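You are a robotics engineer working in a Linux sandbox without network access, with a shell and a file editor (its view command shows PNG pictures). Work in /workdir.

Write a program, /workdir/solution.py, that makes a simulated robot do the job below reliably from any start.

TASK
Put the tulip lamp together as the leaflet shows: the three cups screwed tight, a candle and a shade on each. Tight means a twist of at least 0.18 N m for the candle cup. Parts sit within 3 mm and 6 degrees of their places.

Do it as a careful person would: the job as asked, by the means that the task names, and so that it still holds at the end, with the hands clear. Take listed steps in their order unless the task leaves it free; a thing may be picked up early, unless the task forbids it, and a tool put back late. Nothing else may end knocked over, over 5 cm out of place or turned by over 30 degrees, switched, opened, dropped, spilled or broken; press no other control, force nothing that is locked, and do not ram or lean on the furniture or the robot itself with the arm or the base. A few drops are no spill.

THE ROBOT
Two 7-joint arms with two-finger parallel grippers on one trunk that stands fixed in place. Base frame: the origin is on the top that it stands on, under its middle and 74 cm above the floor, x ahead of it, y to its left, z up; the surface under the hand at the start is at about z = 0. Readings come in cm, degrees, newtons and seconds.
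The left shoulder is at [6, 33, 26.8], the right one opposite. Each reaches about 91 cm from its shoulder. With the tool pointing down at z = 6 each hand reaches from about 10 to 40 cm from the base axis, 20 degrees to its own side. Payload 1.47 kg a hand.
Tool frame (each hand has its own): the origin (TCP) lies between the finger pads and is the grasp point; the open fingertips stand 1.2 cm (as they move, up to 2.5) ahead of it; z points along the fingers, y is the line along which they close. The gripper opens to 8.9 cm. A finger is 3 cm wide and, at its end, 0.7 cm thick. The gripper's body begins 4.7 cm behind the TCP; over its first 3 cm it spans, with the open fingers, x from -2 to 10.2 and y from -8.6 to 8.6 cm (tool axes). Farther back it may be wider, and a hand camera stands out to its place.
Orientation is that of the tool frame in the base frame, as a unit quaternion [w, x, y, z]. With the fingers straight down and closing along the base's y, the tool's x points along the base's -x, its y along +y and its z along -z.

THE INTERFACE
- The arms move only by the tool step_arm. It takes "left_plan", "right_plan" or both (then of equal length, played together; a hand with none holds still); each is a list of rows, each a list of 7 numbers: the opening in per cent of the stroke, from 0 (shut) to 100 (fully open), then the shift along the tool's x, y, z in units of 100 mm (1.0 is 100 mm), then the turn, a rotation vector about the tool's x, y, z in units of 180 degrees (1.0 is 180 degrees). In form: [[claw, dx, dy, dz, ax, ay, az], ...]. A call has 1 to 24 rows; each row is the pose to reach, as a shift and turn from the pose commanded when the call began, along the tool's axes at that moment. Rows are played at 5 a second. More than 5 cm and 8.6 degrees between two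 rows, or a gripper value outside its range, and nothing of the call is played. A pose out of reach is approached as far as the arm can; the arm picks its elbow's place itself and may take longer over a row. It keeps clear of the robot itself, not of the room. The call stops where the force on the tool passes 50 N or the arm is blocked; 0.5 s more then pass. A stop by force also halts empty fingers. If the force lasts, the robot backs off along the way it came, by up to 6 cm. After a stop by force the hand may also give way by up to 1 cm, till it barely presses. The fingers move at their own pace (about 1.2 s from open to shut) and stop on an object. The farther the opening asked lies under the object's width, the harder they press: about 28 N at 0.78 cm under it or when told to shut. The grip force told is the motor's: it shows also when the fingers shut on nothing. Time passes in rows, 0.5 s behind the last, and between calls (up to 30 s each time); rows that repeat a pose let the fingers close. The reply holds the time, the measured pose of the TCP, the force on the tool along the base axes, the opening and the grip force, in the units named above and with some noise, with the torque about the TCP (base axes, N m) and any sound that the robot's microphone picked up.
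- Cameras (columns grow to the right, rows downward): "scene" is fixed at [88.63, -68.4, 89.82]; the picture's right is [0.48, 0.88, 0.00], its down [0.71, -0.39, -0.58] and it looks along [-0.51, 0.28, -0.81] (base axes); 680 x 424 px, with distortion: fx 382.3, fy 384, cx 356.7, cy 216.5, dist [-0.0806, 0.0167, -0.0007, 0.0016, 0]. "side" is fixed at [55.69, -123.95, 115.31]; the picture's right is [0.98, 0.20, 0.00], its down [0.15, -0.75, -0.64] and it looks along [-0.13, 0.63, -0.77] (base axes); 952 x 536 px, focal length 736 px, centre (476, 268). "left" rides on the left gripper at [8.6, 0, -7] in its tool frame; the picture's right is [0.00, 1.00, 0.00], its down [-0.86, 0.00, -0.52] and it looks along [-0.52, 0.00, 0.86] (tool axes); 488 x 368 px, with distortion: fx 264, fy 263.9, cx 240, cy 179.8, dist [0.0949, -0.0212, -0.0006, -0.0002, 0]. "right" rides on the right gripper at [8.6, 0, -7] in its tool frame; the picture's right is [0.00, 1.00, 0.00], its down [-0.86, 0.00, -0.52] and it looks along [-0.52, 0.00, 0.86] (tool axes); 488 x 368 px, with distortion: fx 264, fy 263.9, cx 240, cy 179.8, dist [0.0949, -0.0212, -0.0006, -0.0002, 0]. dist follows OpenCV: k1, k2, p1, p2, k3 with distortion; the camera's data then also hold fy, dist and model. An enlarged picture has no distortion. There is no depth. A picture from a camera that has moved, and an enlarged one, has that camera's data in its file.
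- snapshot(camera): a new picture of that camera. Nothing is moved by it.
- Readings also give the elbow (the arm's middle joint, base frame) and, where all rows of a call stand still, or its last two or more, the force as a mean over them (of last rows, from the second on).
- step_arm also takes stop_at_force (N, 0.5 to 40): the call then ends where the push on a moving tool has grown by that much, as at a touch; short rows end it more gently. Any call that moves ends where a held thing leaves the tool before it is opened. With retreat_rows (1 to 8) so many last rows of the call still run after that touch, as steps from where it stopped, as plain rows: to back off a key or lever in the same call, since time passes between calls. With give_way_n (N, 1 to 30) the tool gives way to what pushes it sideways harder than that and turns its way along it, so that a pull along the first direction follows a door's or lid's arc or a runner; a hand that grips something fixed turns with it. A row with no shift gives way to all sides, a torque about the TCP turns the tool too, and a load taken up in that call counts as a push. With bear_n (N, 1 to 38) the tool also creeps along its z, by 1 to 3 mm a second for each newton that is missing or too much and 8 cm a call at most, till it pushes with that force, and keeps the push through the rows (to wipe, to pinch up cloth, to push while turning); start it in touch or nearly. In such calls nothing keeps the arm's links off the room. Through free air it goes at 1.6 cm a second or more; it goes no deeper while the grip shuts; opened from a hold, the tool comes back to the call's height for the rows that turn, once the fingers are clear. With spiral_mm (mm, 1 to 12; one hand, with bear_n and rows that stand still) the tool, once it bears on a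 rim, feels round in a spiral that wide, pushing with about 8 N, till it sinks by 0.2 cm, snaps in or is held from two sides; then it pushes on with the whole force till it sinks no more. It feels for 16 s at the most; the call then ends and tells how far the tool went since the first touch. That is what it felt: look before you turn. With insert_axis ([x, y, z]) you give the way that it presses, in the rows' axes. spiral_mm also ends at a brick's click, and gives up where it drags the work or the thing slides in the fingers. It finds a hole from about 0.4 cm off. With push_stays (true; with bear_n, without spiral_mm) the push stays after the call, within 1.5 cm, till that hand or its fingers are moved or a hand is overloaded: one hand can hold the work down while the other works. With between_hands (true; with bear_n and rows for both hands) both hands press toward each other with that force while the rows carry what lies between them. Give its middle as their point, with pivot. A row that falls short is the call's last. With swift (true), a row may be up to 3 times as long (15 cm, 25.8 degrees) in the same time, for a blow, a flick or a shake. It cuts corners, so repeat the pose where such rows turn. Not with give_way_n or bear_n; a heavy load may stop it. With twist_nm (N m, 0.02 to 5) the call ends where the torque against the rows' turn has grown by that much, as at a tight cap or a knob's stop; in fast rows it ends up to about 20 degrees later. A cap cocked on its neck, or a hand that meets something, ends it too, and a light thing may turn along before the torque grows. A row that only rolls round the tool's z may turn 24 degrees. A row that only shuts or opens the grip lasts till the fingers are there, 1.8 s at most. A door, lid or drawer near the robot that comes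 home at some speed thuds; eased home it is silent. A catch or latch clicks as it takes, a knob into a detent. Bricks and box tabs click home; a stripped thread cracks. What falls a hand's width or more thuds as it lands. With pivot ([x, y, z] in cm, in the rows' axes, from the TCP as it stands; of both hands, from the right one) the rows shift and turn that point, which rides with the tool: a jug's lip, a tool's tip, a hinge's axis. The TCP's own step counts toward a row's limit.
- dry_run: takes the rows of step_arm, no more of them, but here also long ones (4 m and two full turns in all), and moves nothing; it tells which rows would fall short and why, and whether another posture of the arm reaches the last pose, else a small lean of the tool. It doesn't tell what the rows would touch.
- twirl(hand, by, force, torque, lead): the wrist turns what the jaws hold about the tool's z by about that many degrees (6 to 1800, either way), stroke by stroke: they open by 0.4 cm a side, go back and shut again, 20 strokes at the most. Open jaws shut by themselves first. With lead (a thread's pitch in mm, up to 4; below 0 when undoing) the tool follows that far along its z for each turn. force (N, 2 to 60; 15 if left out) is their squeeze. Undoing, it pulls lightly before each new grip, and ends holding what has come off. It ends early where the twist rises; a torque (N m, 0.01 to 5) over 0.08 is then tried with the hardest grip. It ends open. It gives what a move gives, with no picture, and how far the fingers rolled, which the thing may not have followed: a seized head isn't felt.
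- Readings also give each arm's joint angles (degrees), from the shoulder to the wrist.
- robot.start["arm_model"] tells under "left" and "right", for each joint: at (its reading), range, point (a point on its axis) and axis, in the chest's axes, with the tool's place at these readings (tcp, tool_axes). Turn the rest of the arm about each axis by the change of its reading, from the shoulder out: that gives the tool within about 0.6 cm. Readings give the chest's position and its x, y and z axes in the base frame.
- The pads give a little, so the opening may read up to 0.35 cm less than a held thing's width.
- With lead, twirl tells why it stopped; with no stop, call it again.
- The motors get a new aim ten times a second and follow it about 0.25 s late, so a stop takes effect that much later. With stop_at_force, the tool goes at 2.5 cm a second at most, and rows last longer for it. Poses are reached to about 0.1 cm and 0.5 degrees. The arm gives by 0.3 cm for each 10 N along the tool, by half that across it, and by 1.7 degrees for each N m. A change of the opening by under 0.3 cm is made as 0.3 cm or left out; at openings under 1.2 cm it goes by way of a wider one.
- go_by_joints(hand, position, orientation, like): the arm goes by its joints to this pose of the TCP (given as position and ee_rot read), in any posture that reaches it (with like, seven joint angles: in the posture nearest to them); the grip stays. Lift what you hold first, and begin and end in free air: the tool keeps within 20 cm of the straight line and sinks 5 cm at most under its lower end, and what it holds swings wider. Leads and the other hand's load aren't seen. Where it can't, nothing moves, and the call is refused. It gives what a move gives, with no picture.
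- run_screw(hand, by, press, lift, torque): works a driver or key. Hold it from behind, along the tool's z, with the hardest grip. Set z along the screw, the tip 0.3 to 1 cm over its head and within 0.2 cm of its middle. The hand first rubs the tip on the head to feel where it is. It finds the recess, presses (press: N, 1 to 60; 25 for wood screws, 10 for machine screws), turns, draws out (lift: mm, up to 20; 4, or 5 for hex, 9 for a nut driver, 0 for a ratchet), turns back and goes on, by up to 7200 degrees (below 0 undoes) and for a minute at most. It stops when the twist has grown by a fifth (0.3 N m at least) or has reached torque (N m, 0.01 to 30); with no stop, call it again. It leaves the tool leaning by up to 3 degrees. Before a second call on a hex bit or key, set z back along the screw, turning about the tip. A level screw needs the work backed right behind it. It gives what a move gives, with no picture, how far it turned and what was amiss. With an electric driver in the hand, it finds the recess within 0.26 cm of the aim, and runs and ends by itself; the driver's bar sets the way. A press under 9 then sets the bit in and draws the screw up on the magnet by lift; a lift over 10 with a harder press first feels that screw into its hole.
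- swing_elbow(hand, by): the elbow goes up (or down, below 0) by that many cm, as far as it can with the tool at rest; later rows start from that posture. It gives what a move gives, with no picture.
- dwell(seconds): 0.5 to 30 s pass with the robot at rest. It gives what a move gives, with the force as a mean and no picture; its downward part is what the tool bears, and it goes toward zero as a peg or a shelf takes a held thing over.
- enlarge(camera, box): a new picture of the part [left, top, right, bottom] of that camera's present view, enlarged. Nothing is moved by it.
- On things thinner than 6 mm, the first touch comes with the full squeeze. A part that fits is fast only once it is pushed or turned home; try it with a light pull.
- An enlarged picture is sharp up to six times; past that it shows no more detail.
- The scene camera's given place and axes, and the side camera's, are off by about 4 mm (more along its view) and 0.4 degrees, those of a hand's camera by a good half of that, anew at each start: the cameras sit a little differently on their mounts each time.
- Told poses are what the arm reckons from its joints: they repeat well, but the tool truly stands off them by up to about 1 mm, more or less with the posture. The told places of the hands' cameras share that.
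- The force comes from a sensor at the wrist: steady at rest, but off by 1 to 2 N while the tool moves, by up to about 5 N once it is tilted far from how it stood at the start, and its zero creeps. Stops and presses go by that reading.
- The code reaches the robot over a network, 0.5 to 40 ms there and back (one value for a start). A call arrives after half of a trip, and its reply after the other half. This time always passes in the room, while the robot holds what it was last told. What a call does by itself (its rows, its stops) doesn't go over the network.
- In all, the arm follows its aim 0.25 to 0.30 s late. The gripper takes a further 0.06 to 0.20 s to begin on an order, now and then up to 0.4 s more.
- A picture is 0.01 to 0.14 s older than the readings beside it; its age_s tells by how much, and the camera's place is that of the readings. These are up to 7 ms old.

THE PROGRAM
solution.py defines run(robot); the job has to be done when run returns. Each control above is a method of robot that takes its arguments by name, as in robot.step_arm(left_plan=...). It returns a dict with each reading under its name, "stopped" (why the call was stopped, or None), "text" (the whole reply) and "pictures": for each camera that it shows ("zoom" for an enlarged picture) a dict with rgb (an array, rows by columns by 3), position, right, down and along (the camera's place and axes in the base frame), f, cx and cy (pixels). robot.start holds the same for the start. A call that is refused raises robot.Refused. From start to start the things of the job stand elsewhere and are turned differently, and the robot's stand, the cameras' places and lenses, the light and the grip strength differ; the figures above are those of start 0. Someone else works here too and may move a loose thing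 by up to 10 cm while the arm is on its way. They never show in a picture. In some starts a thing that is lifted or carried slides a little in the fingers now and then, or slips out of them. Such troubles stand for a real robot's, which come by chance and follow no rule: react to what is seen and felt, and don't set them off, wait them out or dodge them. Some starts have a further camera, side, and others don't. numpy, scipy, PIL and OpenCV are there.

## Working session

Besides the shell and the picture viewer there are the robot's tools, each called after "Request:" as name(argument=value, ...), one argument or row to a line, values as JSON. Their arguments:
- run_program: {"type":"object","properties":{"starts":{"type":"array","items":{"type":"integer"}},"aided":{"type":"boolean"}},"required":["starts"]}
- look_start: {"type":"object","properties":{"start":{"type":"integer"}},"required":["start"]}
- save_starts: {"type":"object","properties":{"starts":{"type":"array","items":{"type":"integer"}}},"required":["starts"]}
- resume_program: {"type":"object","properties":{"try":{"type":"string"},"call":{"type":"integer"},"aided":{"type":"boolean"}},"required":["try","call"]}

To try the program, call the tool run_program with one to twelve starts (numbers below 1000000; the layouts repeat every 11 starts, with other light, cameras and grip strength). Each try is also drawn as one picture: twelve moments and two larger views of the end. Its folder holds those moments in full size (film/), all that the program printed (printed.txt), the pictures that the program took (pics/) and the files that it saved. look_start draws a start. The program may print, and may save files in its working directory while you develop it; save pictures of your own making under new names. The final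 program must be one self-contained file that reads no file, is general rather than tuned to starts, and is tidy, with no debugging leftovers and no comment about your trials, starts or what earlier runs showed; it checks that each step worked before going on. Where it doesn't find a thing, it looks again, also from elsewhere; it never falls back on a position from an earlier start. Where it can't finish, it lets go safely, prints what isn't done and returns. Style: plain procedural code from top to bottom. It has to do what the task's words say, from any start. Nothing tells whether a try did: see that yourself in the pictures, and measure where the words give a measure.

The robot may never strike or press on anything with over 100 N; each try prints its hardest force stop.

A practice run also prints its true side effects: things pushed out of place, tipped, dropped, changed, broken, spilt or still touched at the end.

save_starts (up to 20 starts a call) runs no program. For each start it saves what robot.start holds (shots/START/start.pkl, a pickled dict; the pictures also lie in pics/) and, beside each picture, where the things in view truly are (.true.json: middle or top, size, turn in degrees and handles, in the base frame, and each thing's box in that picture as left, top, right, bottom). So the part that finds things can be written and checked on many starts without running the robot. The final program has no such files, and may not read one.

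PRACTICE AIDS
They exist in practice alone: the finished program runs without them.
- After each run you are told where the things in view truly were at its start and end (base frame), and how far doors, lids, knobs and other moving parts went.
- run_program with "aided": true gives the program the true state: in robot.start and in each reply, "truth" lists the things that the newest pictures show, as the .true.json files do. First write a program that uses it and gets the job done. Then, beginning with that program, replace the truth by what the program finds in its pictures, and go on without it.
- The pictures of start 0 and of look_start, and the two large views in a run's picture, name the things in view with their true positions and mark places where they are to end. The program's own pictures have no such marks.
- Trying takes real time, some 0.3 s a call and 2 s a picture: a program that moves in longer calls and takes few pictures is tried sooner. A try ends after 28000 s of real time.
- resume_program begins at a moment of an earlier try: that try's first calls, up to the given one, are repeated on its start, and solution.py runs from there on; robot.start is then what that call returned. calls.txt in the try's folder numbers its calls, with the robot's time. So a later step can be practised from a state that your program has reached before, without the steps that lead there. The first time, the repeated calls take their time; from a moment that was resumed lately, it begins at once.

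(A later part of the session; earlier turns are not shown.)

```bash
cd /workdir && cat src/c_pictures.py src/d_finding.py
```

```text
# ---------------------------------------------------------------- pictures

def view_of(shot, camera, screens):
    """A picture without distortion, with its camera's pose; screens are solids that hide part of it."""
    R = np.column_stack([shot["right"], shot["down"], shot["along"]])
    view = dict(rgb=shot["rgb"], f=shot["f"], centre=np.array([shot["cx"], shot["cy"]]), camera=camera,
                told=(np.array(shot["position"], float), R), screens=screens)
    view["inside"] = shot.get("inside", np.ones(shot["rgb"].shape[:2], bool))
    smooth = cv2.GaussianBlur(np.sqrt(shot["rgb"].astype(np.float32) + 12) * 22, (0, 0), 1.1)
    gx, gy = (cv2.Sobel(smooth, cv2.CV_32F, *order, scale=1 / 8) for order in ((1, 0), (0, 1)))
    view["tensor"] = np.dstack([(gx * gx).mean(2), (gx * gy).mean(2), (gy * gy).mean(2)])
    xx, xy, yy = cv2.split(view["tensor"])
    view["grain"] = max(0.6, 2.2 * float(np.sqrt(np.percentile((xx + yy)[view["inside"]], 20))))
    view["lines"] = np.dstack([xx - yy, 2 * xy]) / (xx + yy + (2 * view["grain"]) ** 2)[:, :, None]
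    return mounted(view)


def mounted(view):
    """Corrects the told pose of a view by what has been measured of its camera's mount."""
    (p, R), mount = view["told"], world["mount"].get(view["camera"], np.zeros(6))
    view.update(p=p + R @ mount[:3], R=R @ Rotation.from_rotvec(mount[3:]).as_matrix())
    return view


def project(view, points):
    local = (points - view["p"]) @ view["R"]
    return local[..., :2] / np.maximum(local[..., 2:], 0.5) * view["f"] + view["centre"]


def point_at(view, pixel, height):
    """The point at this height that shows at this pixel."""
    ray = view["R"] @ np.r_[(pixel - view["centre"]) / view["f"], 1]
    return view["p"] + ray * (height - view["p"][2]) / min(ray[2], -0.05)


def sample(image, pixels):
    """The image's values at these pixels; zero outside it."""
    column, row = np.moveaxis(np.round(pixels).astype(int), -1, 0)
    inside = (column >= 0) & (row >= 0) & (column < image.shape[1]) & (row < image.shape[0])
    values = image[row * inside, column * inside]
    return values * inside.reshape(inside.shape + (1,) * (image.ndim - 2))


def silhouette(view, solids):
    mask = np.zeros(view["rgb"].shape[:2], np.uint8)
    for solid in solids:
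        rings = hull_rings(solid)
        depths = ((rings - view["p"]) @ view["R"][:, 2] - 1.0)[:, :, None]
        for a, b, depth_a, depth_b in zip(rings, rings[1:], depths, depths[1:]):
            cut = a + (b - a) * depth_a / (depth_a - depth_b + 1e-9)
            corners = np.vstack([a, b, cut])[np.vstack([depth_a, depth_b, -depth_a * depth_b])[:, 0] > 0]
            if len(corners) > 2:
                pixels = project(view, corners).round().astype(np.int32)
                cv2.fillConvexPoly(mask, cv2.convexHull(pixels), 1)
    return mask > 0


def thickness(mask):
    """For each pixel of the mask, its distance from the nearest one outside."""
    return cv2.distanceTransform(mask.astype(np.uint8), cv2.DIST_L2, 5)


def grown(mask, pixels):
    """The mask widened by so many pixels, or narrowed where that is negative."""
    return thickness(~mask) <= pixels if pixels > 0 else thickness(mask) > -pixels


def stitched(shots):
    """One picture from enlarged tiles of the same view."""
    f = max(shot["f"] for shot in shots)
    corners = np.array([(np.array(corner) - [s["cx"], s["cy"]]) * f / s["f"]
                        for s in shots for corner in ((0, 0), s["rgb"].shape[1::-1])])
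    centre, size = -corners.min(0), tuple(np.ptp(corners, axis=0).astype(int))
    total = np.zeros((size[1], size[0], 4), np.float32)
    for s in shots:
        rows, columns = s["rgb"].shape[:2]
        weight = np.outer(np.bartlett(rows), np.bartlett(columns))[:, :, None] ** 2
        tile = (np.dstack([s["rgb"], np.ones((rows, columns))]) * weight).astype(np.float32)
        scale = f / s["f"]
        total += cv2.warpAffine(tile, np.c_[scale * np.eye(2), centre - scale * np.array([s["cx"], s["cy"]])], size)
    rgb = (total[:, :, :3] / np.maximum(total[:, :, 3:], 1e-20)).clip(0, 255).astype(np.uint8)
    inside = cv2.erode((total[:, :, 3] > 0).astype(np.uint8), np.ones((9, 9)), borderValue=0) > 0
    return dict(shots[0], rgb=rgb, f=f, cx=centre[0], cy=centre[1], inside=inside)


# ---------------------------------------------------------------- fitting shapes to edges

def lathe_edges(solid, eye, spacing):
    profile = solid["profile"]
    runs = np.roll(profile, -1, 0) - profile
    normals = unit(runs[:, ::-1] * [1, -1])
    away, bearing = np.hypot(eye[0], eye[1]) + 1e-9, np.arctan2(eye[1], eye[0])
    pieces = []
    for i, (r, z) in enumerate(profile):
        if r > 0:
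            around = np.linspace(0, 2 * np.pi, int(6.3 * r / spacing) + 3, endpoint=False)
            faces = normals[[i - 1, i]]
            facing = faces[:, :1] * (away * np.cos(around - bearing) - r) + faces[:, 1:] * (eye[2] - z) > 0
            around = around[facing.any(0) if i in solid["creases"] else facing[0] != facing[1]]
            cos, sin = np.cos(around), np.sin(around)
            pieces.append(np.column_stack([r * cos, r * sin, z + 0 * cos, -sin, cos, 0 * cos]))
        if normals[i, 0] > 0.01:
            cosine = (r - normals[i, 1] * (eye[2] - z) / normals[i, 0]) / away
            count = int(np.linalg.norm(runs[i]) / spacing) + 1
            for side in (-1, 1) if abs(cosine) < 1 else ():
                around = bearing + side * np.arccos(cosine)
                plane = np.array([[np.cos(around), np.sin(around), 0], Z])
                points = (profile[i] + np.outer((np.arange(count) + 0.5) / count, runs[i])) @ plane
                pieces.append(np.hstack([points, np.tile(unit(runs[i]) @ plane, (count, 1))]))
    return np.vstack(pieces)


def box_edges(solid, eye, spacing):
    half, axes = solid["half"], np.eye(3)
    eye = eye - half[2] * Z
    pieces = [np.zeros((0, 6))]
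    for i, j, k in ((0, 1, 2), (1, 2, 0), (2, 0, 1)):
        count = int(2 * half[i] / spacing) + 1
        line = np.outer((np.arange(count) + 0.5) / count * 2 - 1, half[i] * axes[i]) + half[2] * Z
        for a, b in ((-1, -1), (-1, 1), (1, -1), (1, 1)):
            if a * eye[j] > half[j] or b * eye[k] > half[k]:
                points = line + a * half[j] * axes[j] + b * half[k] * axes[k]
                pieces.append(np.hstack([points, np.tile(axes[i], (count, 1))]))
    return np.vstack(pieces)


def hidden(points, eye, solids):
    """Which of the points lie behind or in the solids."""
    behind = np.zeros(len(points), bool)
    rays = unit(eye - points)
    lengths = np.linalg.norm(eye - points, axis=1)
    for solid in solids:
        half = solid["half"] - 0.02
        start, ray = (points - solid["p"]) @ solid["R"] - solid["half"][2] * Z, rays @ solid["R"] + 1e-9
        a, b = (-half - start) / ray, (half - start) / ray
        near, far = np.maximum(np.minimum(a, b).max(1), 0), np.minimum(np.maximum(a, b).min(1), lengths)
        through = np.flatnonzero((far > near) & ~behind)
        if "profile" in solid and len(through):
            steps = np.linspace(near[through], far[through], int(8 * half.max()) % 64 + 24)
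            x, y, z = np.moveaxis(start[through] + steps[:, :, None] * ray[through], -1, 0)
            cells = np.stack([np.hypot(x, y) * 40, (z + solid["half"][2]) * 40 + 1], -1)
            through = through[sample(solid["section"], cells).any(0)]
        behind[through] = True
    return behind


def in_line(solids, eye, target, radius):
    """The solids that may stand between the eye and a ball."""
    if not solids:
        return []
    centres = np.array([s["p"] + s["R"][:, 2] * s["half"][2] for s in solids])
    reach = np.linalg.norm([s["half"] for s in solids], axis=1) + radius
    line = eye - target
    nearest = target + np.outer(np.clip((centres - target) @ line / (line @ line), 0, 1), line)
    return [s for s, near in zip(solids, np.linalg.norm(centres - nearest, axis=1) < reach) if near]


def distance_seen(view, things):
    return np.linalg.norm(view.get("focus", [middle(things[0])])[0] - view["p"])


def edges(view, things, others=()):
    """The things' edges that the view can show: points, their normals in the picture, and their share of all."""
    solids = solids_of(things)
    corners = project(view, np.vstack([hull_rings(s, 6).reshape(-1, 3) for s in solids]))
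    if (corners.max(0) < 0).any() or (corners.min(0) > view["rgb"].shape[1::-1]).any():
        return np.zeros((0, 3)), np.zeros((0, 2)), 0.0
    spacing = max(0.08, 3.0 * distance_seen(view, things) / view["f"])
    pieces = []
    for s in solids:
        local = (lathe_edges if "profile" in s else box_edges)(s, (view["p"] - s["p"]) @ s["R"], spacing)
        pieces.append(np.hstack([local[:, :3] @ s["R"].T + s["p"], local[:, 3:] @ s["R"].T]))
    found = np.vstack(pieces)
    if "focus" in view:
        found = found[np.linalg.norm(found[:, :3] - view["focus"][0], axis=1) < view["focus"][1]]
    found = found[~hidden(found[:, :3], view["p"], solids)]
    whole = max(len(found), 1)
    found = found[sample(view["inside"], project(view, found[:, :3])) & ((found[:, :3] - view["p"]) @ view["R"][:, 2] > 2)]
    if len(found):
        centre = found[:, :3].mean(0)
        radius = np.linalg.norm(found[:, :3] - centre, axis=1).max()
        screens = in_line(view["screens"] + solids_of(others), view["p"], centre, radius)
        found = found[~hidden(found[:, :3], view["p"], screens)]
    points = found[:, :3]
    along = unit(project(view, points + 0.01 * found[:, 3:]) - project(view, points))
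    return points, along[:, ::-1] * [-1, 1], len(found) / whole


def agreement(view, pixels, normals):
    """From -1 to 1: how well the picture shows edges with these normals at these pixels."""
    doubled = np.column_stack([normals[:, 0] ** 2 - normals[:, 1] ** 2, 2 * normals[:, 0] * normals[:, 1]])
    return (sample(view["lines"], pixels) * doubled).sum(-1)


def moved(things, twist, pivot):
    """The things after a shift twist[:3] and a turn twist[3:] (radians) about the pivot."""
    R = Rotation.from_rotvec(twist[3:]).as_matrix()
    return [dict(t, p=pivot + twist[:3] + R @ (t["p"] - pivot), R=R @ t["R"]) for t in things]


def level_twists(reach, step, turns=(0,)):
    """A grid of moves over the table."""
    shifts = np.arange(-round(reach / step), round(reach / step) + 1) * step
    return np.array([(x, y, 0, 0, 0, np.radians(a)) for x in shifts for y in shifts for a in turns])


def search(views, things, twists, others=(), pivot=None):
    """The things after that one of the twists which lays their edges best on the pictures."""
    pivot = middle(things[0]) if pivot is None else pivot
    turns = Rotation.from_rotvec(twists[:, 3:]).as_matrix().transpose(0, 2, 1)
    scores = -1e-3 * np.linalg.norm(twists, axis=1)
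    for view in views:
        points, normals, _ = edges(view, things, others)
        every = len(points) // 100 + 1
        placed = (points[::every] - pivot) @ turns + pivot + twists[:, None, :3]
        scores += every * agreement(view, project(view, placed), normals[::every]).sum(1)
    return moved(things, twists[scores.argmax()], pivot)


def edge_offsets(view, points, normals, reach):
    """How far, in pixels along its normal, the picture's edge lies from each point, and a weight for that."""
    steps = np.linspace(-reach, reach, int(4 * reach) + 1)
    at = (project(view, points)[:, None] + steps[:, None] * normals[:, None]).astype(np.float32)
    xx, xy, yy = np.moveaxis(cv2.remap(view["tensor"], at, None, cv2.INTER_LINEAR), -1, 0)
    across = normals[:, :1] ** 2 * xx + 2 * normals[:, :1] * normals[:, 1:] * xy + normals[:, 1:] ** 2 * yy
    strength = np.sqrt(np.maximum(across, 0))
    before, here, after = strength[:, :-2], strength[:, 1:-1], strength[:, 2:]
    straight = (across / (xx + yy + 1e-6))[:, 1:-1] ** 4
    worth = ((here >= before) & (here > after)) * straight * here ** 2 / (here ** 2 + (4 * view["grain"]) ** 2)
    worth = worth * np.exp(-2 * (steps[1:-1] / reach) ** 2)
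    best = np.arange(len(points)), worth.argmax(1)
    fine = (after - before)[best] / np.maximum((2 * here - before - after)[best], 1e-6) / 2
    return steps[1:-1][best[1]] + fine.clip(-0.5, 0.5) * (steps[1] - steps[0]), worth[best]


def edge_equations(view, things, others, reach):
    """Weighted equations g @ (shift of the point) = offset that would bring the edges onto the picture's."""
    points, normals, _ = edges(view, things, others)
    if len(points) == 0:
        return points, points, np.zeros(0)
    depth = (points - view["p"]) @ view["R"][:, 2]
    offsets, weights = edge_offsets(view, points, normals, max(2.5, reach * view["f"] / np.median(depth)))
    g = np.einsum("nkc,nc->nk", project(view, points[:, None] + 0.01 * np.eye(3)) - project(view, points)[:, None], normals) / 0.01
    scale = np.sqrt(weights) / (1.0 + 0.05 * view["f"] / depth)
    return points, g * scale[:, None], offsets * scale


def freedom(shifts=(), turns=()):
    """The ways in which a fit may move a thing: shifts in cm and turns in degrees, each as far as is likely."""
    return np.array([np.r_[s, 0, 0, 0] for s in shifts] + [np.r_[0, 0, 0, np.radians(t)] for t in turns])


def refine(views, things, ways, others=(), pivot=None, reaches=(0.25, 0.15, 0.1, 0.08)):
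    """The things, moved in the given ways till their edges lie on those in the pictures."""
    pivot = middle(things[0]) if pivot is None else pivot
    amounts = np.zeros(len(ways))
    for reach in reaches:
        twist = amounts @ ways
        rows, offsets = [np.eye(len(ways))], [-amounts]
        for view in views:
            points, g, offset = edge_equations(view, moved(things, twist, pivot), others, reach)
            rows.append(np.hstack([g, np.cross(points - pivot - twist[:3], g)]) @ ways.T)
            offsets.append(offset)
        amounts = amounts + np.linalg.lstsq(np.vstack(rows), np.concatenate(offsets), rcond=None)[0]
    return moved(things, amounts @ ways, pivot)


def edge_match(view, things, others=()):
    """How well the picture shows the things' edges (0 to 1), and what share of them is in view."""
    points, normals, share = edges(view, things, others)
    if len(points) < 8:
        return 0.0, 0.0
    slack = 0.5 + 0.04 * view["f"] / distance_seen(view, things)
    pixels = project(view, points) + np.array([-slack, 0, slack])[:, None, None] * normals
    return float(agreement(view, pixels, normals).max(0).mean()), share


def calibrate(views, things):
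    """Fits the mount of the views' camera together with the level place of things that they all show."""
    camera, pivot = views[0]["camera"], things[0]["p"]
    likely = np.r_[[0.25] * 3, [np.radians(0.3)] * 3]
    ways = freedom([X, Y])
    for reach in (0.6, 0.4, 0.3, 0.2, 0.15, 0.1, 0.08, 0.08):
        mount = world["mount"].get(camera, np.zeros(6))
        rows, offsets = [np.eye(8)], [np.r_[-mount / likely, 0, 0]]
        for view in views:
            points, g, offset = edge_equations(mounted(view), things, (), reach)
            own = -np.hstack([g @ view["R"], np.cross(points - view["p"], g) @ view["R"]]) * likely
            rows.append(np.hstack([own, g[:, :2]]) * 0.3)
            offsets.append(offset * 0.3)
        change = np.linalg.lstsq(np.vstack(rows), np.concatenate(offsets), rcond=None)[0]
        world["mount"][camera] = mount + change[:6] * likely
        things = moved(things, change[6:] @ ways, pivot)
    for view in views:
        mounted(view)
    return things
# ---------------------------------------------------------------- finding things

COUNT = dict(foot=1, block=1, stem=1, collar=1, branch=1, dish=3, cup=3, candle=3, shade=3)
GROUPS = (("red", ("shade", "stem")), ("yellow", ("foot",)), ("yellow", ("block",)), ("yellow", ("branch",)),
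          ("yellow", ("cup", "collar")), ("pale", ("dish", "candle")))
SURE = 0.56
FALLEN = dict(stem=(180, 84, 104), collar=(90,), branch=(90, -90), dish=(180,), cup=(180, 90), candle=(90,), shade=(180, 90))
GIRTH = {"shade": (1.2, 5), "stem": (0.9, 3.2), "foot": (3, 8), "block": (1.4, 4), "branch": (0.7, 2.6),
         "cup": (1.0, 3.2), "collar": (0.7, 2.4), "dish": (0.9, 4.5), "candle": (0.45, 3.5)}


def robot_screens(camera):
    """Solids for what the robot itself hides from this camera."""
    solids = solids_of(world["fixtures"])
    for hand in ("left", "right"):
        p, R = tool_pose(hand)
        solids += finger_solids(p, R, float(read("opening", hand)))
        joints = forward(hand, read("joint angles", hand))[2][0]
        solids.append(rod(7.0, joints[0], joints[3]))
        if hand != camera:
            solids += [rod(6.5, joints[3], joints[4]), rod(6.0, joints[4], p - 22 * R[:, 2]),
                       box((17, 16, 22), p + R @ [2.5, 0, -26], R)]
    return solids


def colours(view):
    """Masks for red, yellow and pale things and for printed paper, judged against the table's own grey."""
    if "colours" not in view:
        per_cm = view["f"] / view["p"][2]
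        rgb = cv2.GaussianBlur(view["rgb"].astype(np.float32), (0, 0), 1.0) + 8
        light, tint = np.log(rgb.mean(2)), np.log(rgb[:, :, :2] / rgb[:, :, 1:])
        free = view["inside"] & ~grown(silhouette(view, view["screens"]), 3)
        strength = np.sqrt(view["tensor"][:, :, 0] + view["tensor"][:, :, 2])
        plain = free & grown(strength < 2.2 * view["grain"], -3) & (np.abs(tint).max(2) < 0.3)
        if plain.any():
            tint, light = tint - np.median(tint[plain], axis=0), light - np.percentile(light[plain], 40)
        red = (tint[:, :, 0] > 0.3) & (tint[:, :, 0] > 1.3 * tint[:, :, 1])
        yellow = (tint[:, :, 1] > 0.15) & (tint.sum(2) > 0.33) & ~red
        white = (light > 0.25) & (np.abs(tint).max(2) < 0.2)
        pale = ((strength > 4 * view["grain"]) | white) & free & ~grown(red | yellow, 4)
        pale = grown(grown(pale, 0.6 * per_cm), -0.6 * per_cm)
        pale &= ~grown(grown(pale, -4.5 * per_cm), 4.8 * per_cm)
        paper = grown(grown(white & free, 3 * per_cm), -3 * per_cm)
        paper &= grown(paper & grown(red | yellow, -2) & ~grown(~paper, 0.5 * per_cm), 9 * per_cm)
        view["colours"] = dict(free=free, red=red & free, yellow=yellow & free, paper=paper & free, pale=pale & free)
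    return view["colours"]


def resting(kind, centre, yaw=0.0, tilt=0.0):
    """A thing at rest on the table with its middle over centre."""
    t = thing(kind, np.zeros(3), turn(Z, yaw) @ turn(X, tilt))
    lowest = min(hull_rings(s)[..., 2].min() for s in solids_of([t]))
    return dict(t, p=(centre - middle(t)) * [1, 1, 0] - lowest * Z)


def upright(t):
    return t["R"][2, 2] > 0.97


def has_direction(t):
    return t["kind"] in ("block", "branch", "leaflet") or abs(t["R"][2, 2]) < 0.97


def settle(views, things, others, reach=0.6, turning=4.0):
    """Fits things that stand on the table to the views, from a guess that may be off by about so much."""
    turning *= has_direction(things[0])
    turns = np.unique(turning * np.linspace(-1, 1, 7))
    things = search(views, things, level_twists(reach, max(reach / 8, 0.2), turns), others)
    return refine(views, things, freedom([X, Y], [turning * Z]), others)


def support(views, things, others):
    """Over all views: how well the things' edges show, and how many whole sights of them that comes from."""
    match, share = np.array([edge_match(view, things, others) for view in views]).T
    return (match * share).sum() / max(share.sum(), 1e-6), share.sum()


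def patch_near(view, pixels, start, kind):
    """The middle and the direction of the patch of pixels that a thing of this kind at start would cover."""
    height = min(height_of(kind), 2 * radius_of(kind), 2.0 if kind == "foot" else 9) / 2
    span = {"branch": 11, "block": 9, "foot": 7}.get(kind, 0.65 * np.hypot(height_of(kind), 2 * radius_of(kind)))
    window = span * view["f"] / np.linalg.norm(point_at(view, start, height) - view["p"])
    for _ in range(3):
        near = pixels[np.linalg.norm(pixels - start, axis=1) < window]
        start = near.mean(0) if len(near) else start
    axis = np.linalg.eigh((near - start).T @ (near - start))[1][:, 1]
    return start, azimuth(point_at(view, start + axis, height) - point_at(view, start, height))


def guesses(view, pixels, start, kind, fallen):
    pixel, direction = patch_near(view, pixels, start, kind)
    for tilt in FALLEN.get(kind, ()) if fallen else (0,):
        if kind in ("branch", "block") or tilt in (0, 180):
            yaws = [direction]
        else:
            yaws = direction + 90 + np.arange(0, 360, 180 if kind == "candle" else 45)
        for yaw in yaws:
            height = 1.0 if kind == "foot" else middle(resting(kind, np.zeros(3), yaw, tilt))[2]
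            yield resting(kind, point_at(view, pixel, height), yaw, tilt)


def overlaps(t, others):
    own = part_balls(t["kind"])[:, :3] @ t["R"].T + t["p"] if t["kind"] in COUNT and t["kind"] not in ("foot", "block") else middle(t)[None]
    solids = solids_of([o for o in others if o["kind"] != "leaflet"] + world["fixtures"])
    return any(distance_to(solid, own).min() < -0.1 for solid in solids)


def judge(view, views, guess, colour, others):
    """Fits a guess; returns the fitted thing and its merit, which is positive only for a sure find."""
    slim = guess["kind"] in ("branch", "block", "candle")
    t = settle([view], [guess], others, 2.4 if colour == "pale" else 1.6, 9 if slim else 21)[0]
    match, share = edge_match(view, [t], others)
    if match < 0.5 or share < 0.45:
        return t, -1
    t = settle(views, [t], others, 0.6)[0] if len(views) > 1 else t
    t["match"], sights = support(views, [t], others)
    masks = colours(view)
    body = silhouette(view, solids_of([t])) & masks["free"]
    own = ~(masks["red"] | masks["yellow"]) if colour == "pale" else masks[colour]
    if not body.any() or own[body].mean() < (0.85 if colour == "pale" else 0.35) or sights < 0.6:
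        return t, -1
    size = np.sqrt(body.sum()) * np.linalg.norm(t["p"] - view["p"]) / view["f"]
    return t, (t["match"] - SURE) * size * min(sights, 2.5)


def patches(view, colour, known):
    """Patches of this colour that no known thing explains: thickest pixel, half width in cm, and pixels."""
    per_cm = view["f"] / view["p"][2]
    mask = colours(view)[colour] & ~grown(silhouette(view, solids_of(known, BULK_SEEN)), 0.35 * per_cm)
    mask = grown(grown(mask, 0.8 * per_cm), -0.8 * per_cm) & grown(view["inside"], -2)
    labels, depth = cv2.connectedComponents(mask.astype(np.uint8))[1], thickness(mask)
    for _ in range(20):
        row, column = np.unravel_index(depth.argmax(), depth.shape)
        start, width = np.array([column, row], float), depth[row, column]
        if width < 0.4 * per_cm:
            return
        spot = point_at(view, start, 1.5)
        if within_room(spot):
            pixels = np.argwhere(labels == labels[row, column])[:, ::-1].astype(float)
            yield start, width * ((spot - view["p"]) @ view["R"][:, 2]) / view["f"], pixels
        cv2.circle(depth, (int(column), int(row)), int(2 * width + 1.0 * per_cm), 0, -1)


def find_group(views, colour, kinds, known, fallen):
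    """Things of these kinds that the views show besides the known ones, the surest first."""
    candidates = []
    for view in views:
        certain = [t for _, t in candidates if t["match"] > 0.75 and t["kind"] == kinds[0]]
        for start, girth, pixels in patches(view, colour, known + certain):
            for kind in [k for k in kinds if GIRTH[k][0] < girth < GIRTH[k][1]]:
                for guess in guesses(view, pixels, start, kind, fallen):
                    t, merit = judge(view, views, guess, colour, known + certain)
                    if merit > 0:
                        candidates.append((merit, t))
    found = []
    for _, t in sorted(candidates, key=lambda candidate: -candidate[0]):
        if not overlaps(t, known + found) and not any(overlaps(other, [t]) for other in found):
            found.append(t)
    return found


def within_room(spot):
    near = min(level_distance(spot, arm_base(hand)) for hand in ("left", "right")) < 92
    return near and (not world["wall"] or spot @ world["wall"][0] < world["wall"][1])


def find_leaflet(views):
    """The leaflet is the white, leaning board with grey table round it."""
    grid = np.stack(np.meshgrid(np.arange(-30, 130), np.arange(-90, 90)), -1).astype(float)
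    board = SHAPES["leaflet"][0]
    front = [board["p"] + board["R"] @ [x, 0, z] for x in np.linspace(-19.5, 19.5, 9) for z in (1.5, 8, 15, 22, 28)]
    around = [np.array([x, -11.5, 0]) for x in np.linspace(-20, 20, 15)]
    around += [board["p"] + board["R"] @ [x, 0, z] for x in (-23, 23) for z in np.linspace(1.5, 28, 9)]
    layers = {}
    for height in {round(point[2], 1) for point in front + around}:
        points = np.dstack([grid, np.full(grid.shape[:2], height)])
        votes = [sample(colours(v)["paper"] * 2.0 - colours(v)["free"], project(v, points)) for v in views]
        layers[height] = np.sum(votes, 0).astype(np.float32)
    candidates = []
    for yaw in range(0, 360, 4):
        total = 0
        for points, weight in ((front, 1.0), (around, -1.0)):
            for point in points:
                x, y, _ = turn(Z, yaw) @ point
                total = total + weight * np.roll(layers[round(point[2], 1)], (-round(y), -round(x)), (0, 1))
        candidates.append((total.max(), thing("leaflet", [*grid.reshape(-1, 2)[total.argmax()], 0], turn(Z, yaw))))
    fitted = [settle(views, [t], [], 2.0)[0] for _, t in sorted(candidates, key=lambda c: -c[0])[:12:2]]
    best = max(fitted, key=lambda t: np.prod(support(views, [t], [])))
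    return best if support(views, [best], [])[0] > 0.4 else None


def find_all(views, known, missing, elsewhere=()):
    """New things in the views: the missing numbers of each kind, and upright ones of kinds thought to be elsewhere."""
    found = []
    for fallen in (False, True):
        for colour, kinds in GROUPS:
            short = {kind: missing.get(kind, 0) - sum(t["kind"] == kind for t in found) for kind in kinds}
            kinds = [k for k in kinds if (short[k] > 0 and k in FALLEN if fallen else short[k] > 0 or k in elsewhere)]
            for t in find_group(views, colour, kinds, known + found, fallen) if kinds else ():
                if short[t["kind"]] > 0 or t["kind"] in elsewhere and not fallen and t["match"] > 0.68:
                    found.append(t)
                    short[t["kind"]] -= 1
    return found
```

```bash
cd /workdir && cat src/e_motion.py src/f_looking.py
```

```text
# ---------------------------------------------------------------- the arms

HANDS = ("left", "right")
STROKE = 8.89
TRAVEL_MARGIN = 2.0


def call(name, **arguments):
    """Runs a control that moves, and keeps its readings."""
    world["reading"] = getattr(world["robot"], name)(**arguments)
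    return world["reading"]


def read(name, hand=None):
    return np.array(world["reading"][f"{hand or world['hand']}_{name}"], float)


def tool_pose(hand=None):
    return read("position", hand), Rotation.from_quat(np.roll(read("ee_rot", hand), -1)).as_matrix()


def arm_base(hand=None):
    return (np.array(world["model"][hand or world["hand"]]["point"][0]) + world["chest"]) * [1, 1, 0]


def forward(hand, q):
    """For rows of joint angles: the tool's pose, and a point and the axis of each joint."""
    model = world["model"][hand]
    q = np.atleast_2d(q)
    R, shift = np.tile(np.eye(3), (len(q), 1, 1)), np.tile(world["chest"], (len(q), 1))
    points, axes = [], []
    for i in range(7):
        axis, point = unit(np.array(model["axis"][i])), np.array(model["point"][i])
        points.append(R @ point + shift)
        axes.append(R @ axis)
        R = R @ Rotation.from_rotvec(np.radians(q[:, i:i + 1] - model["at"][i]) * axis).as_matrix()
        shift = points[-1] - R @ point
    return R @ model["tcp"] + shift, R @ np.array(model["tool_axes"]).T, np.stack(points, 1), np.stack(axes, 1)


def postures(hand, p, R):
    """Joint angles with the elbow upright for these poses, and whether each is within the joints' ranges."""
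    model = world["model"][hand]
    p, R = np.atleast_2d(p), R.reshape(-1, 3, 3)
    sense = np.sign(model["axis"][0][2])
    bearing = azimuth(p - 25 * R[:, :, 2] - arm_base(hand))
    q = np.tile([0.0, -15, 0, 120, 0, 70, 0], (len(p), 1))
    q[:, 0] = sense * bearing
    q[:, 6] = wrap(sense * (bearing - azimuth(np.cross(R[:, :, 1], -Z))))
    free = [0, 1, 3, 4, 5, 6]
    for _ in range(25):
        at, axes_now, points, axes = forward(hand, q)
        error = np.hstack([p - at, 20 * Rotation.from_matrix(R @ axes_now.transpose(0, 2, 1)).as_rotvec()])
        J = np.concatenate([np.cross(axes, at[:, None] - points), 20 * axes], 2)[:, free]
        step = np.degrees(np.linalg.solve(J @ J.transpose(0, 2, 1) + np.eye(6), J @ error[:, :, None])[:, :, 0])
        q[:, free] += step * np.minimum(1, 20 / (np.abs(step).max(1, keepdims=True) + 1e-9))
    q[:, 6] = wrap(q[:, 6])
    low, high = np.array(model["range"]).T
    inside = ((q > low + 3) & (q < high - 3)).all(1) & (q[:, 3] > 35) & (q[:, 5] > 3)
    return q, inside & (np.linalg.norm(error, axis=1) < 0.1)


def hand_balls(opening):
    """Balls (x, y, z, radius) that cover the hand, in the tool frame; the first twelve are the fingers."""
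    y, tip = opening / 2, fingertip(opening)
    balls = [(x, s * (y + 0.45), tip - 0.5, 0.65) for s in (-1, 1) for x in (-1, 1)]
    balls += [(x, s * (y + 0.7), tip - z, 0.95) for s in (-1, 1) for x in (-0.7, 0.7) for z in (1.7, 3.2)]
    for s in (-1, 1):
        balls += [(0, s * (y + 1.0), tip - 4.8, 1.5), (0, s * (y + 2.8), tip - 6.5, 1.7),
                  (0, s * (y + 2.8), tip - 8.2, 1.7), (0, s * 3, -7, 2.7), (0, s * 2, -10.5, 3.5)]
    balls += [(0, 0, -7, 2.7), (-4, 0, -9.6, 2.7), (8.9, 0, -7.9, 2.9), (5.5, 0, -10.5, 1.6)]
    balls += [(0, 0, -z, 4.8) for z in (14, 18, 22, 25)]
    return np.array(balls)


def arm_balls(points):
    """Balls (N, 6, 4) round the wrist, the forearm and the upper arm."""
    shoulder, elbow, wrist = points[:, 0], points[:, 3], points[:, 4]
    centres = [wrist, (2 * wrist + elbow) / 3, (wrist + 2 * elbow) / 3, elbow, (elbow + shoulder) / 2, shoulder]
    radii = np.tile([6.5, 7, 8, 9, 9, 8], (len(points), 1))
    return np.concatenate([np.stack(centres, 1), radii[:, :, None]], 2)


def body_balls(hand, q, opening):
    p, R, points, _ = forward(hand, q)
    balls = hand_balls(opening)
    placed = p[:, None] + balls[:, :3] @ R.transpose(0, 2, 1)
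    placed = np.concatenate([placed, np.tile(balls[None, :, 3:], (len(p), 1, 1))], 2)
    return np.concatenate([placed, arm_balls(points)], 1)


def part_balls(kind):
    """Balls (x, y, z, radius) that cover a part, in its own frame."""
    if kind == "branch":
        return np.array([(x, 0, 1.7, 2.3) for x in np.linspace(-8.5, 8.5, 7)])
    radius, height = radius_of(kind), height_of(kind)
    if height < radius:
        return np.array([(*(heading(a)[:2] * (radius - 0.8)), height / 2, 1.1) for a in range(0, 360, 40)])
    return np.array([(0, 0, z, radius * 1.1) for z in np.linspace(radius * 0.6, height - radius * 0.6, 5)])


def room_things():
    return world["fixtures"] + world["furniture"] + world["lamp"] + world["loose"]


def clearance(hand, q, opening, held=None, ignore=None):
    """For rows of joint angles: the least distance of the arm, and of what it holds, from everything else."""
    balls = body_balls(hand, q, opening)
    gaps = [(balls[:, 12:, 2] - balls[:, 12:, 3]).min(1)]
    if held:
        p, R, _, _ = forward(hand, q)
        own = part_balls(held["kind"])
        placed = p[:, None] + (own[:, :3] @ held["R"].T + held["p"]) @ R.transpose(0, 2, 1)
        balls = np.concatenate([np.concatenate([placed, np.tile(own[None, :, 3:], (len(p), 1, 1))], 2), balls], 1)
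    moving = balls[:, :-2]
    for solid in solids_of([t for t in room_things() if t is not ignore], BULK):
        gaps.append((distance_to(solid, moving[..., :3]) - moving[..., 3]).min(1))
    other = "left" if hand == "right" else "right"
    others = body_balls(other, read("joint angles", other), STROKE)[0, 12:]
    apart = np.linalg.norm(moving[:, :, None, :3] - others[:, :3], axis=-1) - moving[:, :, None, 3] - others[:, 3]
    gaps.append(apart.min((1, 2)) - 1)
    if world["wall"]:
        normal, offset = world["wall"]
        gaps.append((offset - moving[..., :3] @ normal - moving[..., 3]).min(1))
    return np.min(gaps, 0)


def rows_to(p, R, step=4.0, hand=None):
    """Rows for a straight move from where the tool is; the last ones are shorter."""
    hand = hand or world["hand"]
    start, axes = tool_pose(hand)
    shift, rotation = (p - start) @ axes, Rotation.from_matrix(axes.T @ R).as_rotvec()
    count = int(np.clip(np.ceil(max(np.linalg.norm(shift) / step, np.linalg.norm(rotation) / 0.12)), 1, 24))
    return [[world["claw"][hand]] + [float(v) for v in np.r_[shift / 10, rotation / np.pi] * (i + 1) / count]
            for i in range(count)]


def go(p, R=None, step=4.0, hand=None, **options):
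    """A straight move; returns why it stopped, if it did."""
    hand = hand or world["hand"]
    R = tool_pose(hand)[1] if R is None else R
    return call("step_arm", **{hand + "_plan": rows_to(p, R, step, hand)}, **options)["stopped"]


def set_opening(width):
    world["claw"][world["hand"]] = float(np.clip(100 * width / STROKE, 0, 100))
    call("step_arm", **{world["hand"] + "_plan": [[world["claw"][world["hand"]], 0, 0, 0, 0, 0, 0]]})


def raised_postures(hand, q):
    """Postures with the tool upright and high above the table, near the bearing at which q has the tool."""
    p, base = forward(hand, q)[0][0], arm_base(hand)
    bearing, reach = azimuth(p - base), np.clip(level_distance(p, base), 22, 60)
    spots = [base + r * heading(bearing) + height * Z for r in (reach, 17, 24, 36, 48) for height in (20, 28, 36, 44)]
    raised, inside = postures(hand, np.array(spots), np.array([tool_down(bearing)] * len(spots)))
    raised[:, 6] = q[6]
    return list(raised[inside])


def find_route(hand, goal):
    """Postures from the present one to goal whose way is clear, or None."""
    start, opening = read("joint angles", hand), float(read("opening", hand))
    held = world["held"] if hand == world["hand"] else None
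    ends = np.array([start, goal])
    end_points, end_gaps = forward(hand, ends)[0], clearance(hand, ends, opening, held)

    def clear(a, b):
        q = np.linspace(a, b, int(np.abs(b - a).max() / 3) + 3)
        from_ends = np.linalg.norm(forward(hand, q)[0][:, None] - end_points, axis=2)
        needed = np.minimum(TRAVEL_MARGIN, (end_gaps - 0.4 + 0.2 * from_ends).min(1))
        return (clearance(hand, q, opening, held) >= needed).all()

    if end_gaps[1] < 0:
        return None
    if clear(start, goal):
        return [start, goal]
    vias = raised_postures(hand, start) + raised_postures(hand, goal)
    ups, downs = [q for q in vias if clear(start, q)], [q for q in vias if clear(q, goal)]
    routes = [[start, a, goal] if a is b else [start, a, b, goal] for a in ups for b in downs]
    routes.sort(key=lambda route: (np.linalg.norm(np.diff(route, axis=0)[:, :6], axis=1) + 15).sum())
    return next((route for route in routes if len(route) == 3 or clear(route[1], route[2])), None)


def travel(p, R, hand=None):
    """Takes the tool to this pose by a clear way; returns whether it got there."""
    hand = hand or world["hand"]
    goal, inside = postures(hand, p, R)
    if np.abs(goal[0] - read("joint angles", hand)).max() < 0.3:
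        return True
    route = find_route(hand, goal[0]) if inside[0] else None
    if route is None:
        return False
    longest = 35 if world["held"] else 70
    hops = []
    for a, b in zip(route, route[1:]):
        count = int(np.abs((b - a) * [1, 1, 1, 1, 0.5, 1, 0.4]).max() / longest) + 1
        hops += list(np.linspace(a, b, count + 1)[1:])
    for i, q in enumerate(hops):
        at, axes = (p, R) if i == len(hops) - 1 else (value[0] for value in forward(hand, q)[:2])
        try:
            reply = call("go_by_joints", hand=hand, position=at.tolist(), like=q.tolist(),
                         orientation=np.roll(Rotation.from_matrix(axes).as_quat(), 1).tolist())
        except world["robot"].Refused as refusal:
            note("the arm refused a move:", refusal)
            return False
        if reply["stopped"]:
            note("a move was stopped:", reply["stopped"])
            return False
    return True


def note(*words):
    print(f"{world['reading']['time']:7.1f} s ", *words)


# ---------------------------------------------------------------- looking round

PARK = (0, 17, 42, 8)
NEAR_SURVEY = [(10, 27, 35, 10), (-20, 30, 38, 45), (-45, 26, 35, 10), (-90, 24, 35, 15)]
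FAR_SURVEY = [(-72, 44, 35, 22), (-28, 44, 35, 15), (2, 58, 35, 25), (30, 52, 35, 25)]
SECOND_SURVEY = [(-105, 36, 38, 25), (-85, 52, 36, 35), (-55, 56, 36, 30), (-45, 38, 30, 25), (-12, 42, 32, 30),
                 (15, 64, 34, 45), (42, 40, 32, 25), (70, 24, 36, 15), (-10, 18, 30, -5)]


def polar_pose(hand, bearing, reach, height, lean):
    """A pose by bearing (outwards counts as positive) and reach from the arm's base."""
    bearing *= 1 if hand == "left" else -1
    return arm_base(hand) + reach * heading(bearing) + height * Z, tool_down(bearing, lean)


def picture_size(camera):
    return np.array(world["start"]["pictures"][camera]["rgb"].shape[1::-1])


def enlarged(camera, low, high):
    """The part of the camera's view between two corners, given as shares of its size."""
    size = picture_size(camera)
    box = [int(v) for v in np.r_[low * size, high * size]]
    return world["robot"].enlarge(camera=camera, box=box)["pictures"]["zoom"]


def wide_view(camera, tiled=True):
    if tiled:
        corners = np.array([(0, 0), (0.46, 0), (0, 0.46), (0.46, 0.46)])
        shot = stitched([enlarged(camera, corner, corner + 0.54) for corner in corners])
    else:
        shot = enlarged(camera, np.zeros(2), np.ones(2))
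    return view_of(shot, camera, robot_screens(camera))


def close_view(centre, radius):
    """An enlarged picture of a ball, by the working hand's camera."""
    hand = world["hand"]
    (p, R), lens = tool_pose(), world["lens"][hand]
    eye = dict(lens, p=p + R @ lens["p"], R=R @ lens["R"])
    size = picture_size(hand)
    half = np.clip(1.25 * radius * eye["f"] / np.linalg.norm(centre - eye["p"]) / size[1], 1 / 12, 0.5)
    spot = np.clip(project(eye, centre) / size, half, 1 - half)
    return view_of(enlarged(hand, spot - half, spot + half), hand, robot_screens(hand))


def lens_of(hand):
    """The hand's camera in its tool frame."""
    shot, (p, R) = world["start"]["pictures"][hand], tool_pose(hand)
    return dict(p=(shot["position"] - p) @ R, R=R.T @ np.column_stack([shot["right"], shot["down"], shot["along"]]),
                f=shot["f"], centre=np.array([shot["cx"], shot["cy"]]))


def rest():
    call("dwell", seconds=0.5)


def size_of(t):
    return 10.0 if t["kind"] == "branch" else np.hypot(height_of(t["kind"]) / 2, radius_of(t["kind"]))


def held_things():
    """What the hand holds, in the base frame."""
    if not world["held"]:
        return []
    p, R = tool_pose()
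    return [thing(world["held"]["kind"], p + R @ world["held"]["p"], R @ world["held"]["R"])]


def known_things(without=None):
    return [t for t in world["furniture"] + world["lamp"] + world["loose"] if t is not without] + held_things()


def forget(t):
    world["loose"] = [other for other in world["loose"] if other is not t]


def missing_things():
    known = known_things()
    return {kind: count - sum(t["kind"] == kind for t in known) for kind, count in COUNT.items() if kind != "foot"}


def update_map(views):
    """Brings the list of loose things into line with the views."""
    unseen = []
    for t in world["loose"]:
        others = known_things(t)
        if support(views, [t], others)[1] < 0.6:
            unseen.append(t)
            continue
        fitted = settle(views, [t], others)[0]
        match = support(views, [fitted], others)[0]
        if match > SURE:
            t.update(fitted)
        elif match < 0.42:
            note("the", t["kind"], "is no longer at", t["p"][:2].round(1))
            forget(t)
    missing = missing_things()
    for t in find_all(views, known_things(), missing, [t["kind"] for t in unseen]):
        missing[t["kind"]] -= 1
        earlier = [old for old in unseen if old["kind"] == t["kind"] and level_distance(old["p"], t["p"]) < 12]
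        if missing[t["kind"]] < 0 and earlier:
            forget(earlier[0])
        world["loose"].append(t)


def survey_views(poses):
    views = []
    for pose in poses:
        if travel(*polar_pose(world["hand"], *pose)):
            rest()
            views.append(wide_view(world["hand"]))
    return views


def complete_map():
    """Looks from further places for as long as things are missing."""
    idle = "left" if world["hand"] == "right" else "right"
    if max(missing_things().values()) > 0:
        update_map([wide_view(idle)])
    for pose in SECOND_SURVEY:
        if max(missing_things().values()) > 0:
            views = survey_views([pose])
            if views:
                update_map(views)
    lacking = {kind: count for kind, count in missing_things().items() if count > 0}
    if lacking:
        note("not found:", lacking)


def poses_over(spot, swings):
    """Survey poses from which the camera has this spot well in view."""
    offset = spot - arm_base()
    bearing = azimuth(offset) * (1 if world["hand"] == "left" else -1)
    return [(bearing + swing, np.clip(np.linalg.norm(offset[:2]) - 4, 20, 60), 37, 22) for swing in swings]


def look_for_lost(near):
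    """Looks for lost parts, first round this place, then all over the table."""
    for poses in (poses_over(near, (-15, 15)), NEAR_SURVEY + FAR_SURVEY):
        views = survey_views(poses)
        if views:
            update_map(views)
        if max(missing_things().values()) <= 0:
            return
    complete_map()


def measure_foot(views):
    """Looks at the foot from four sides and measures its place, its key's direction and the camera's mount.

    Returns whether the pictures agree; they don't where the foot has been moved meanwhile."""
    lamp, mount, disc_views, key_views = world["lamp"], dict(world["mount"]), [], []
    spot = lamp[0]["p"]
    for yaw, height in ((-135, 24), (-45, 17), (45, 24), (135, 17)):
        if travel(spot + height * Z, tool_down(azimuth(spot - arm_base()) + yaw)):
            rest()
            disc_views.append(close_view(spot + Z, 6.3))
            key_views.append(close_view(spot + 11 * Z, 2.6))
    if len(disc_views) < 2:
        return False
    foot, *parts = calibrate(views + disc_views, lamp)
    key_views = [mounted(view) for view in key_views]
    others = [thing("pin", foot["p"])] + parts
    keys = [thing("key", foot["p"], turn(Z, yaw)) for yaw in range(0, 180, 5)]
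    key = max(keys, key=lambda k: support(key_views, [k], others)[0])
    foot, *parts = calibrate(views + disc_views + key_views, [dict(key, kind="foot")] + parts)
    key = refine(key_views, [dict(foot, kind="key")], freedom([], [5 * Z]), others, foot["p"], (0.1, 0.08, 0.05, 0.05))[0]
    debug("foot", disc_views[-1], [dict(key, kind="foot")], [], foot["p"][:2].round(2), "key along", round(azimuth(key["R"][:, 0]), 1), "mount", (world["mount"][world["hand"]] * [10, 10, 10, 57, 57, 57]).round(2), "match", support(key_views, [key], others)[0], [round(edge_match(view, [foot] + parts)[0], 2) for view in disc_views])
    if min(edge_match(view, [foot] + parts)[0] for view in disc_views) < 0.5:
        world["mount"] = mount
        return False
    world["lamp"] = [dict(key, kind="foot")] + parts
    return True


def find_foot(views):
    """Finds the bare foot in the views and measures it; returns whether that worked."""
    for some in [views] + [[view] for view in views[::-1]]:
        feet = find_all(some, world["furniture"], dict(foot=1))
        if feet:
            world["lamp"] = calibrate(some, feet)
            return measure_foot(some)
    return False


def choose_hand():
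    """Draws both arms in and picks the one nearer to the parts; returns whether any were seen."""
    for hand in HANDS:
        p, R = tool_pose(hand)
        go(p * [1, 1, 0] + max(p[2], 37) * Z, R, hand=hand)
    for bearing in (0, -35):
        for hand in HANDS * 2:
            travel(*polar_pose(hand, bearing, *PARK[1:]), hand=hand)
        rest()
        views = [wide_view(camera) for camera in (*HANDS, "scene")]
        seen = [t for view in views for t in find_all([view], [], {}, ("foot", "block", "shade"))]
        spots = [t["p"] for t in seen if t["kind"] == "foot"] or [t["p"] for t in seen]
        if spots:
            world["hand"] = min(HANDS, key=lambda h: level_distance(arm_base(h), np.array(spots)).mean())
            return True
    return False


def map_room():
    """Finds the leaflet, the foot and the parts; returns whether the work can begin."""
    if not choose_hand():
        return False
    views = survey_views(NEAR_SURVEY)
    leaflet = find_leaflet(views)
    if leaflet is None:
        views += survey_views([(bearing, 22, 40, 50) for bearing in (-60, -20, 20)])
        leaflet = find_leaflet(views)
    if leaflet is not None:
        world["furniture"] = [leaflet]
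        world["wall"] = leaflet["R"][:, 1], leaflet["p"] @ leaflet["R"][:, 1] + 16
    views += survey_views(FAR_SURVEY)
    if not find_foot(views):
        views = survey_views(NEAR_SURVEY + FAR_SURVEY + SECOND_SURVEY[2:7])
        if not find_foot(views):
            return False
    views = [mounted(view) for view in views]
    world["furniture"] = [settle(views, [t], [], 1.5)[0] for t in world["furniture"]]
    update_map(views)
    complete_map()
    world["table"] = cv2.convexHull(np.array([t["p"][:2] for t in room_things()], np.float32))
    return True
```

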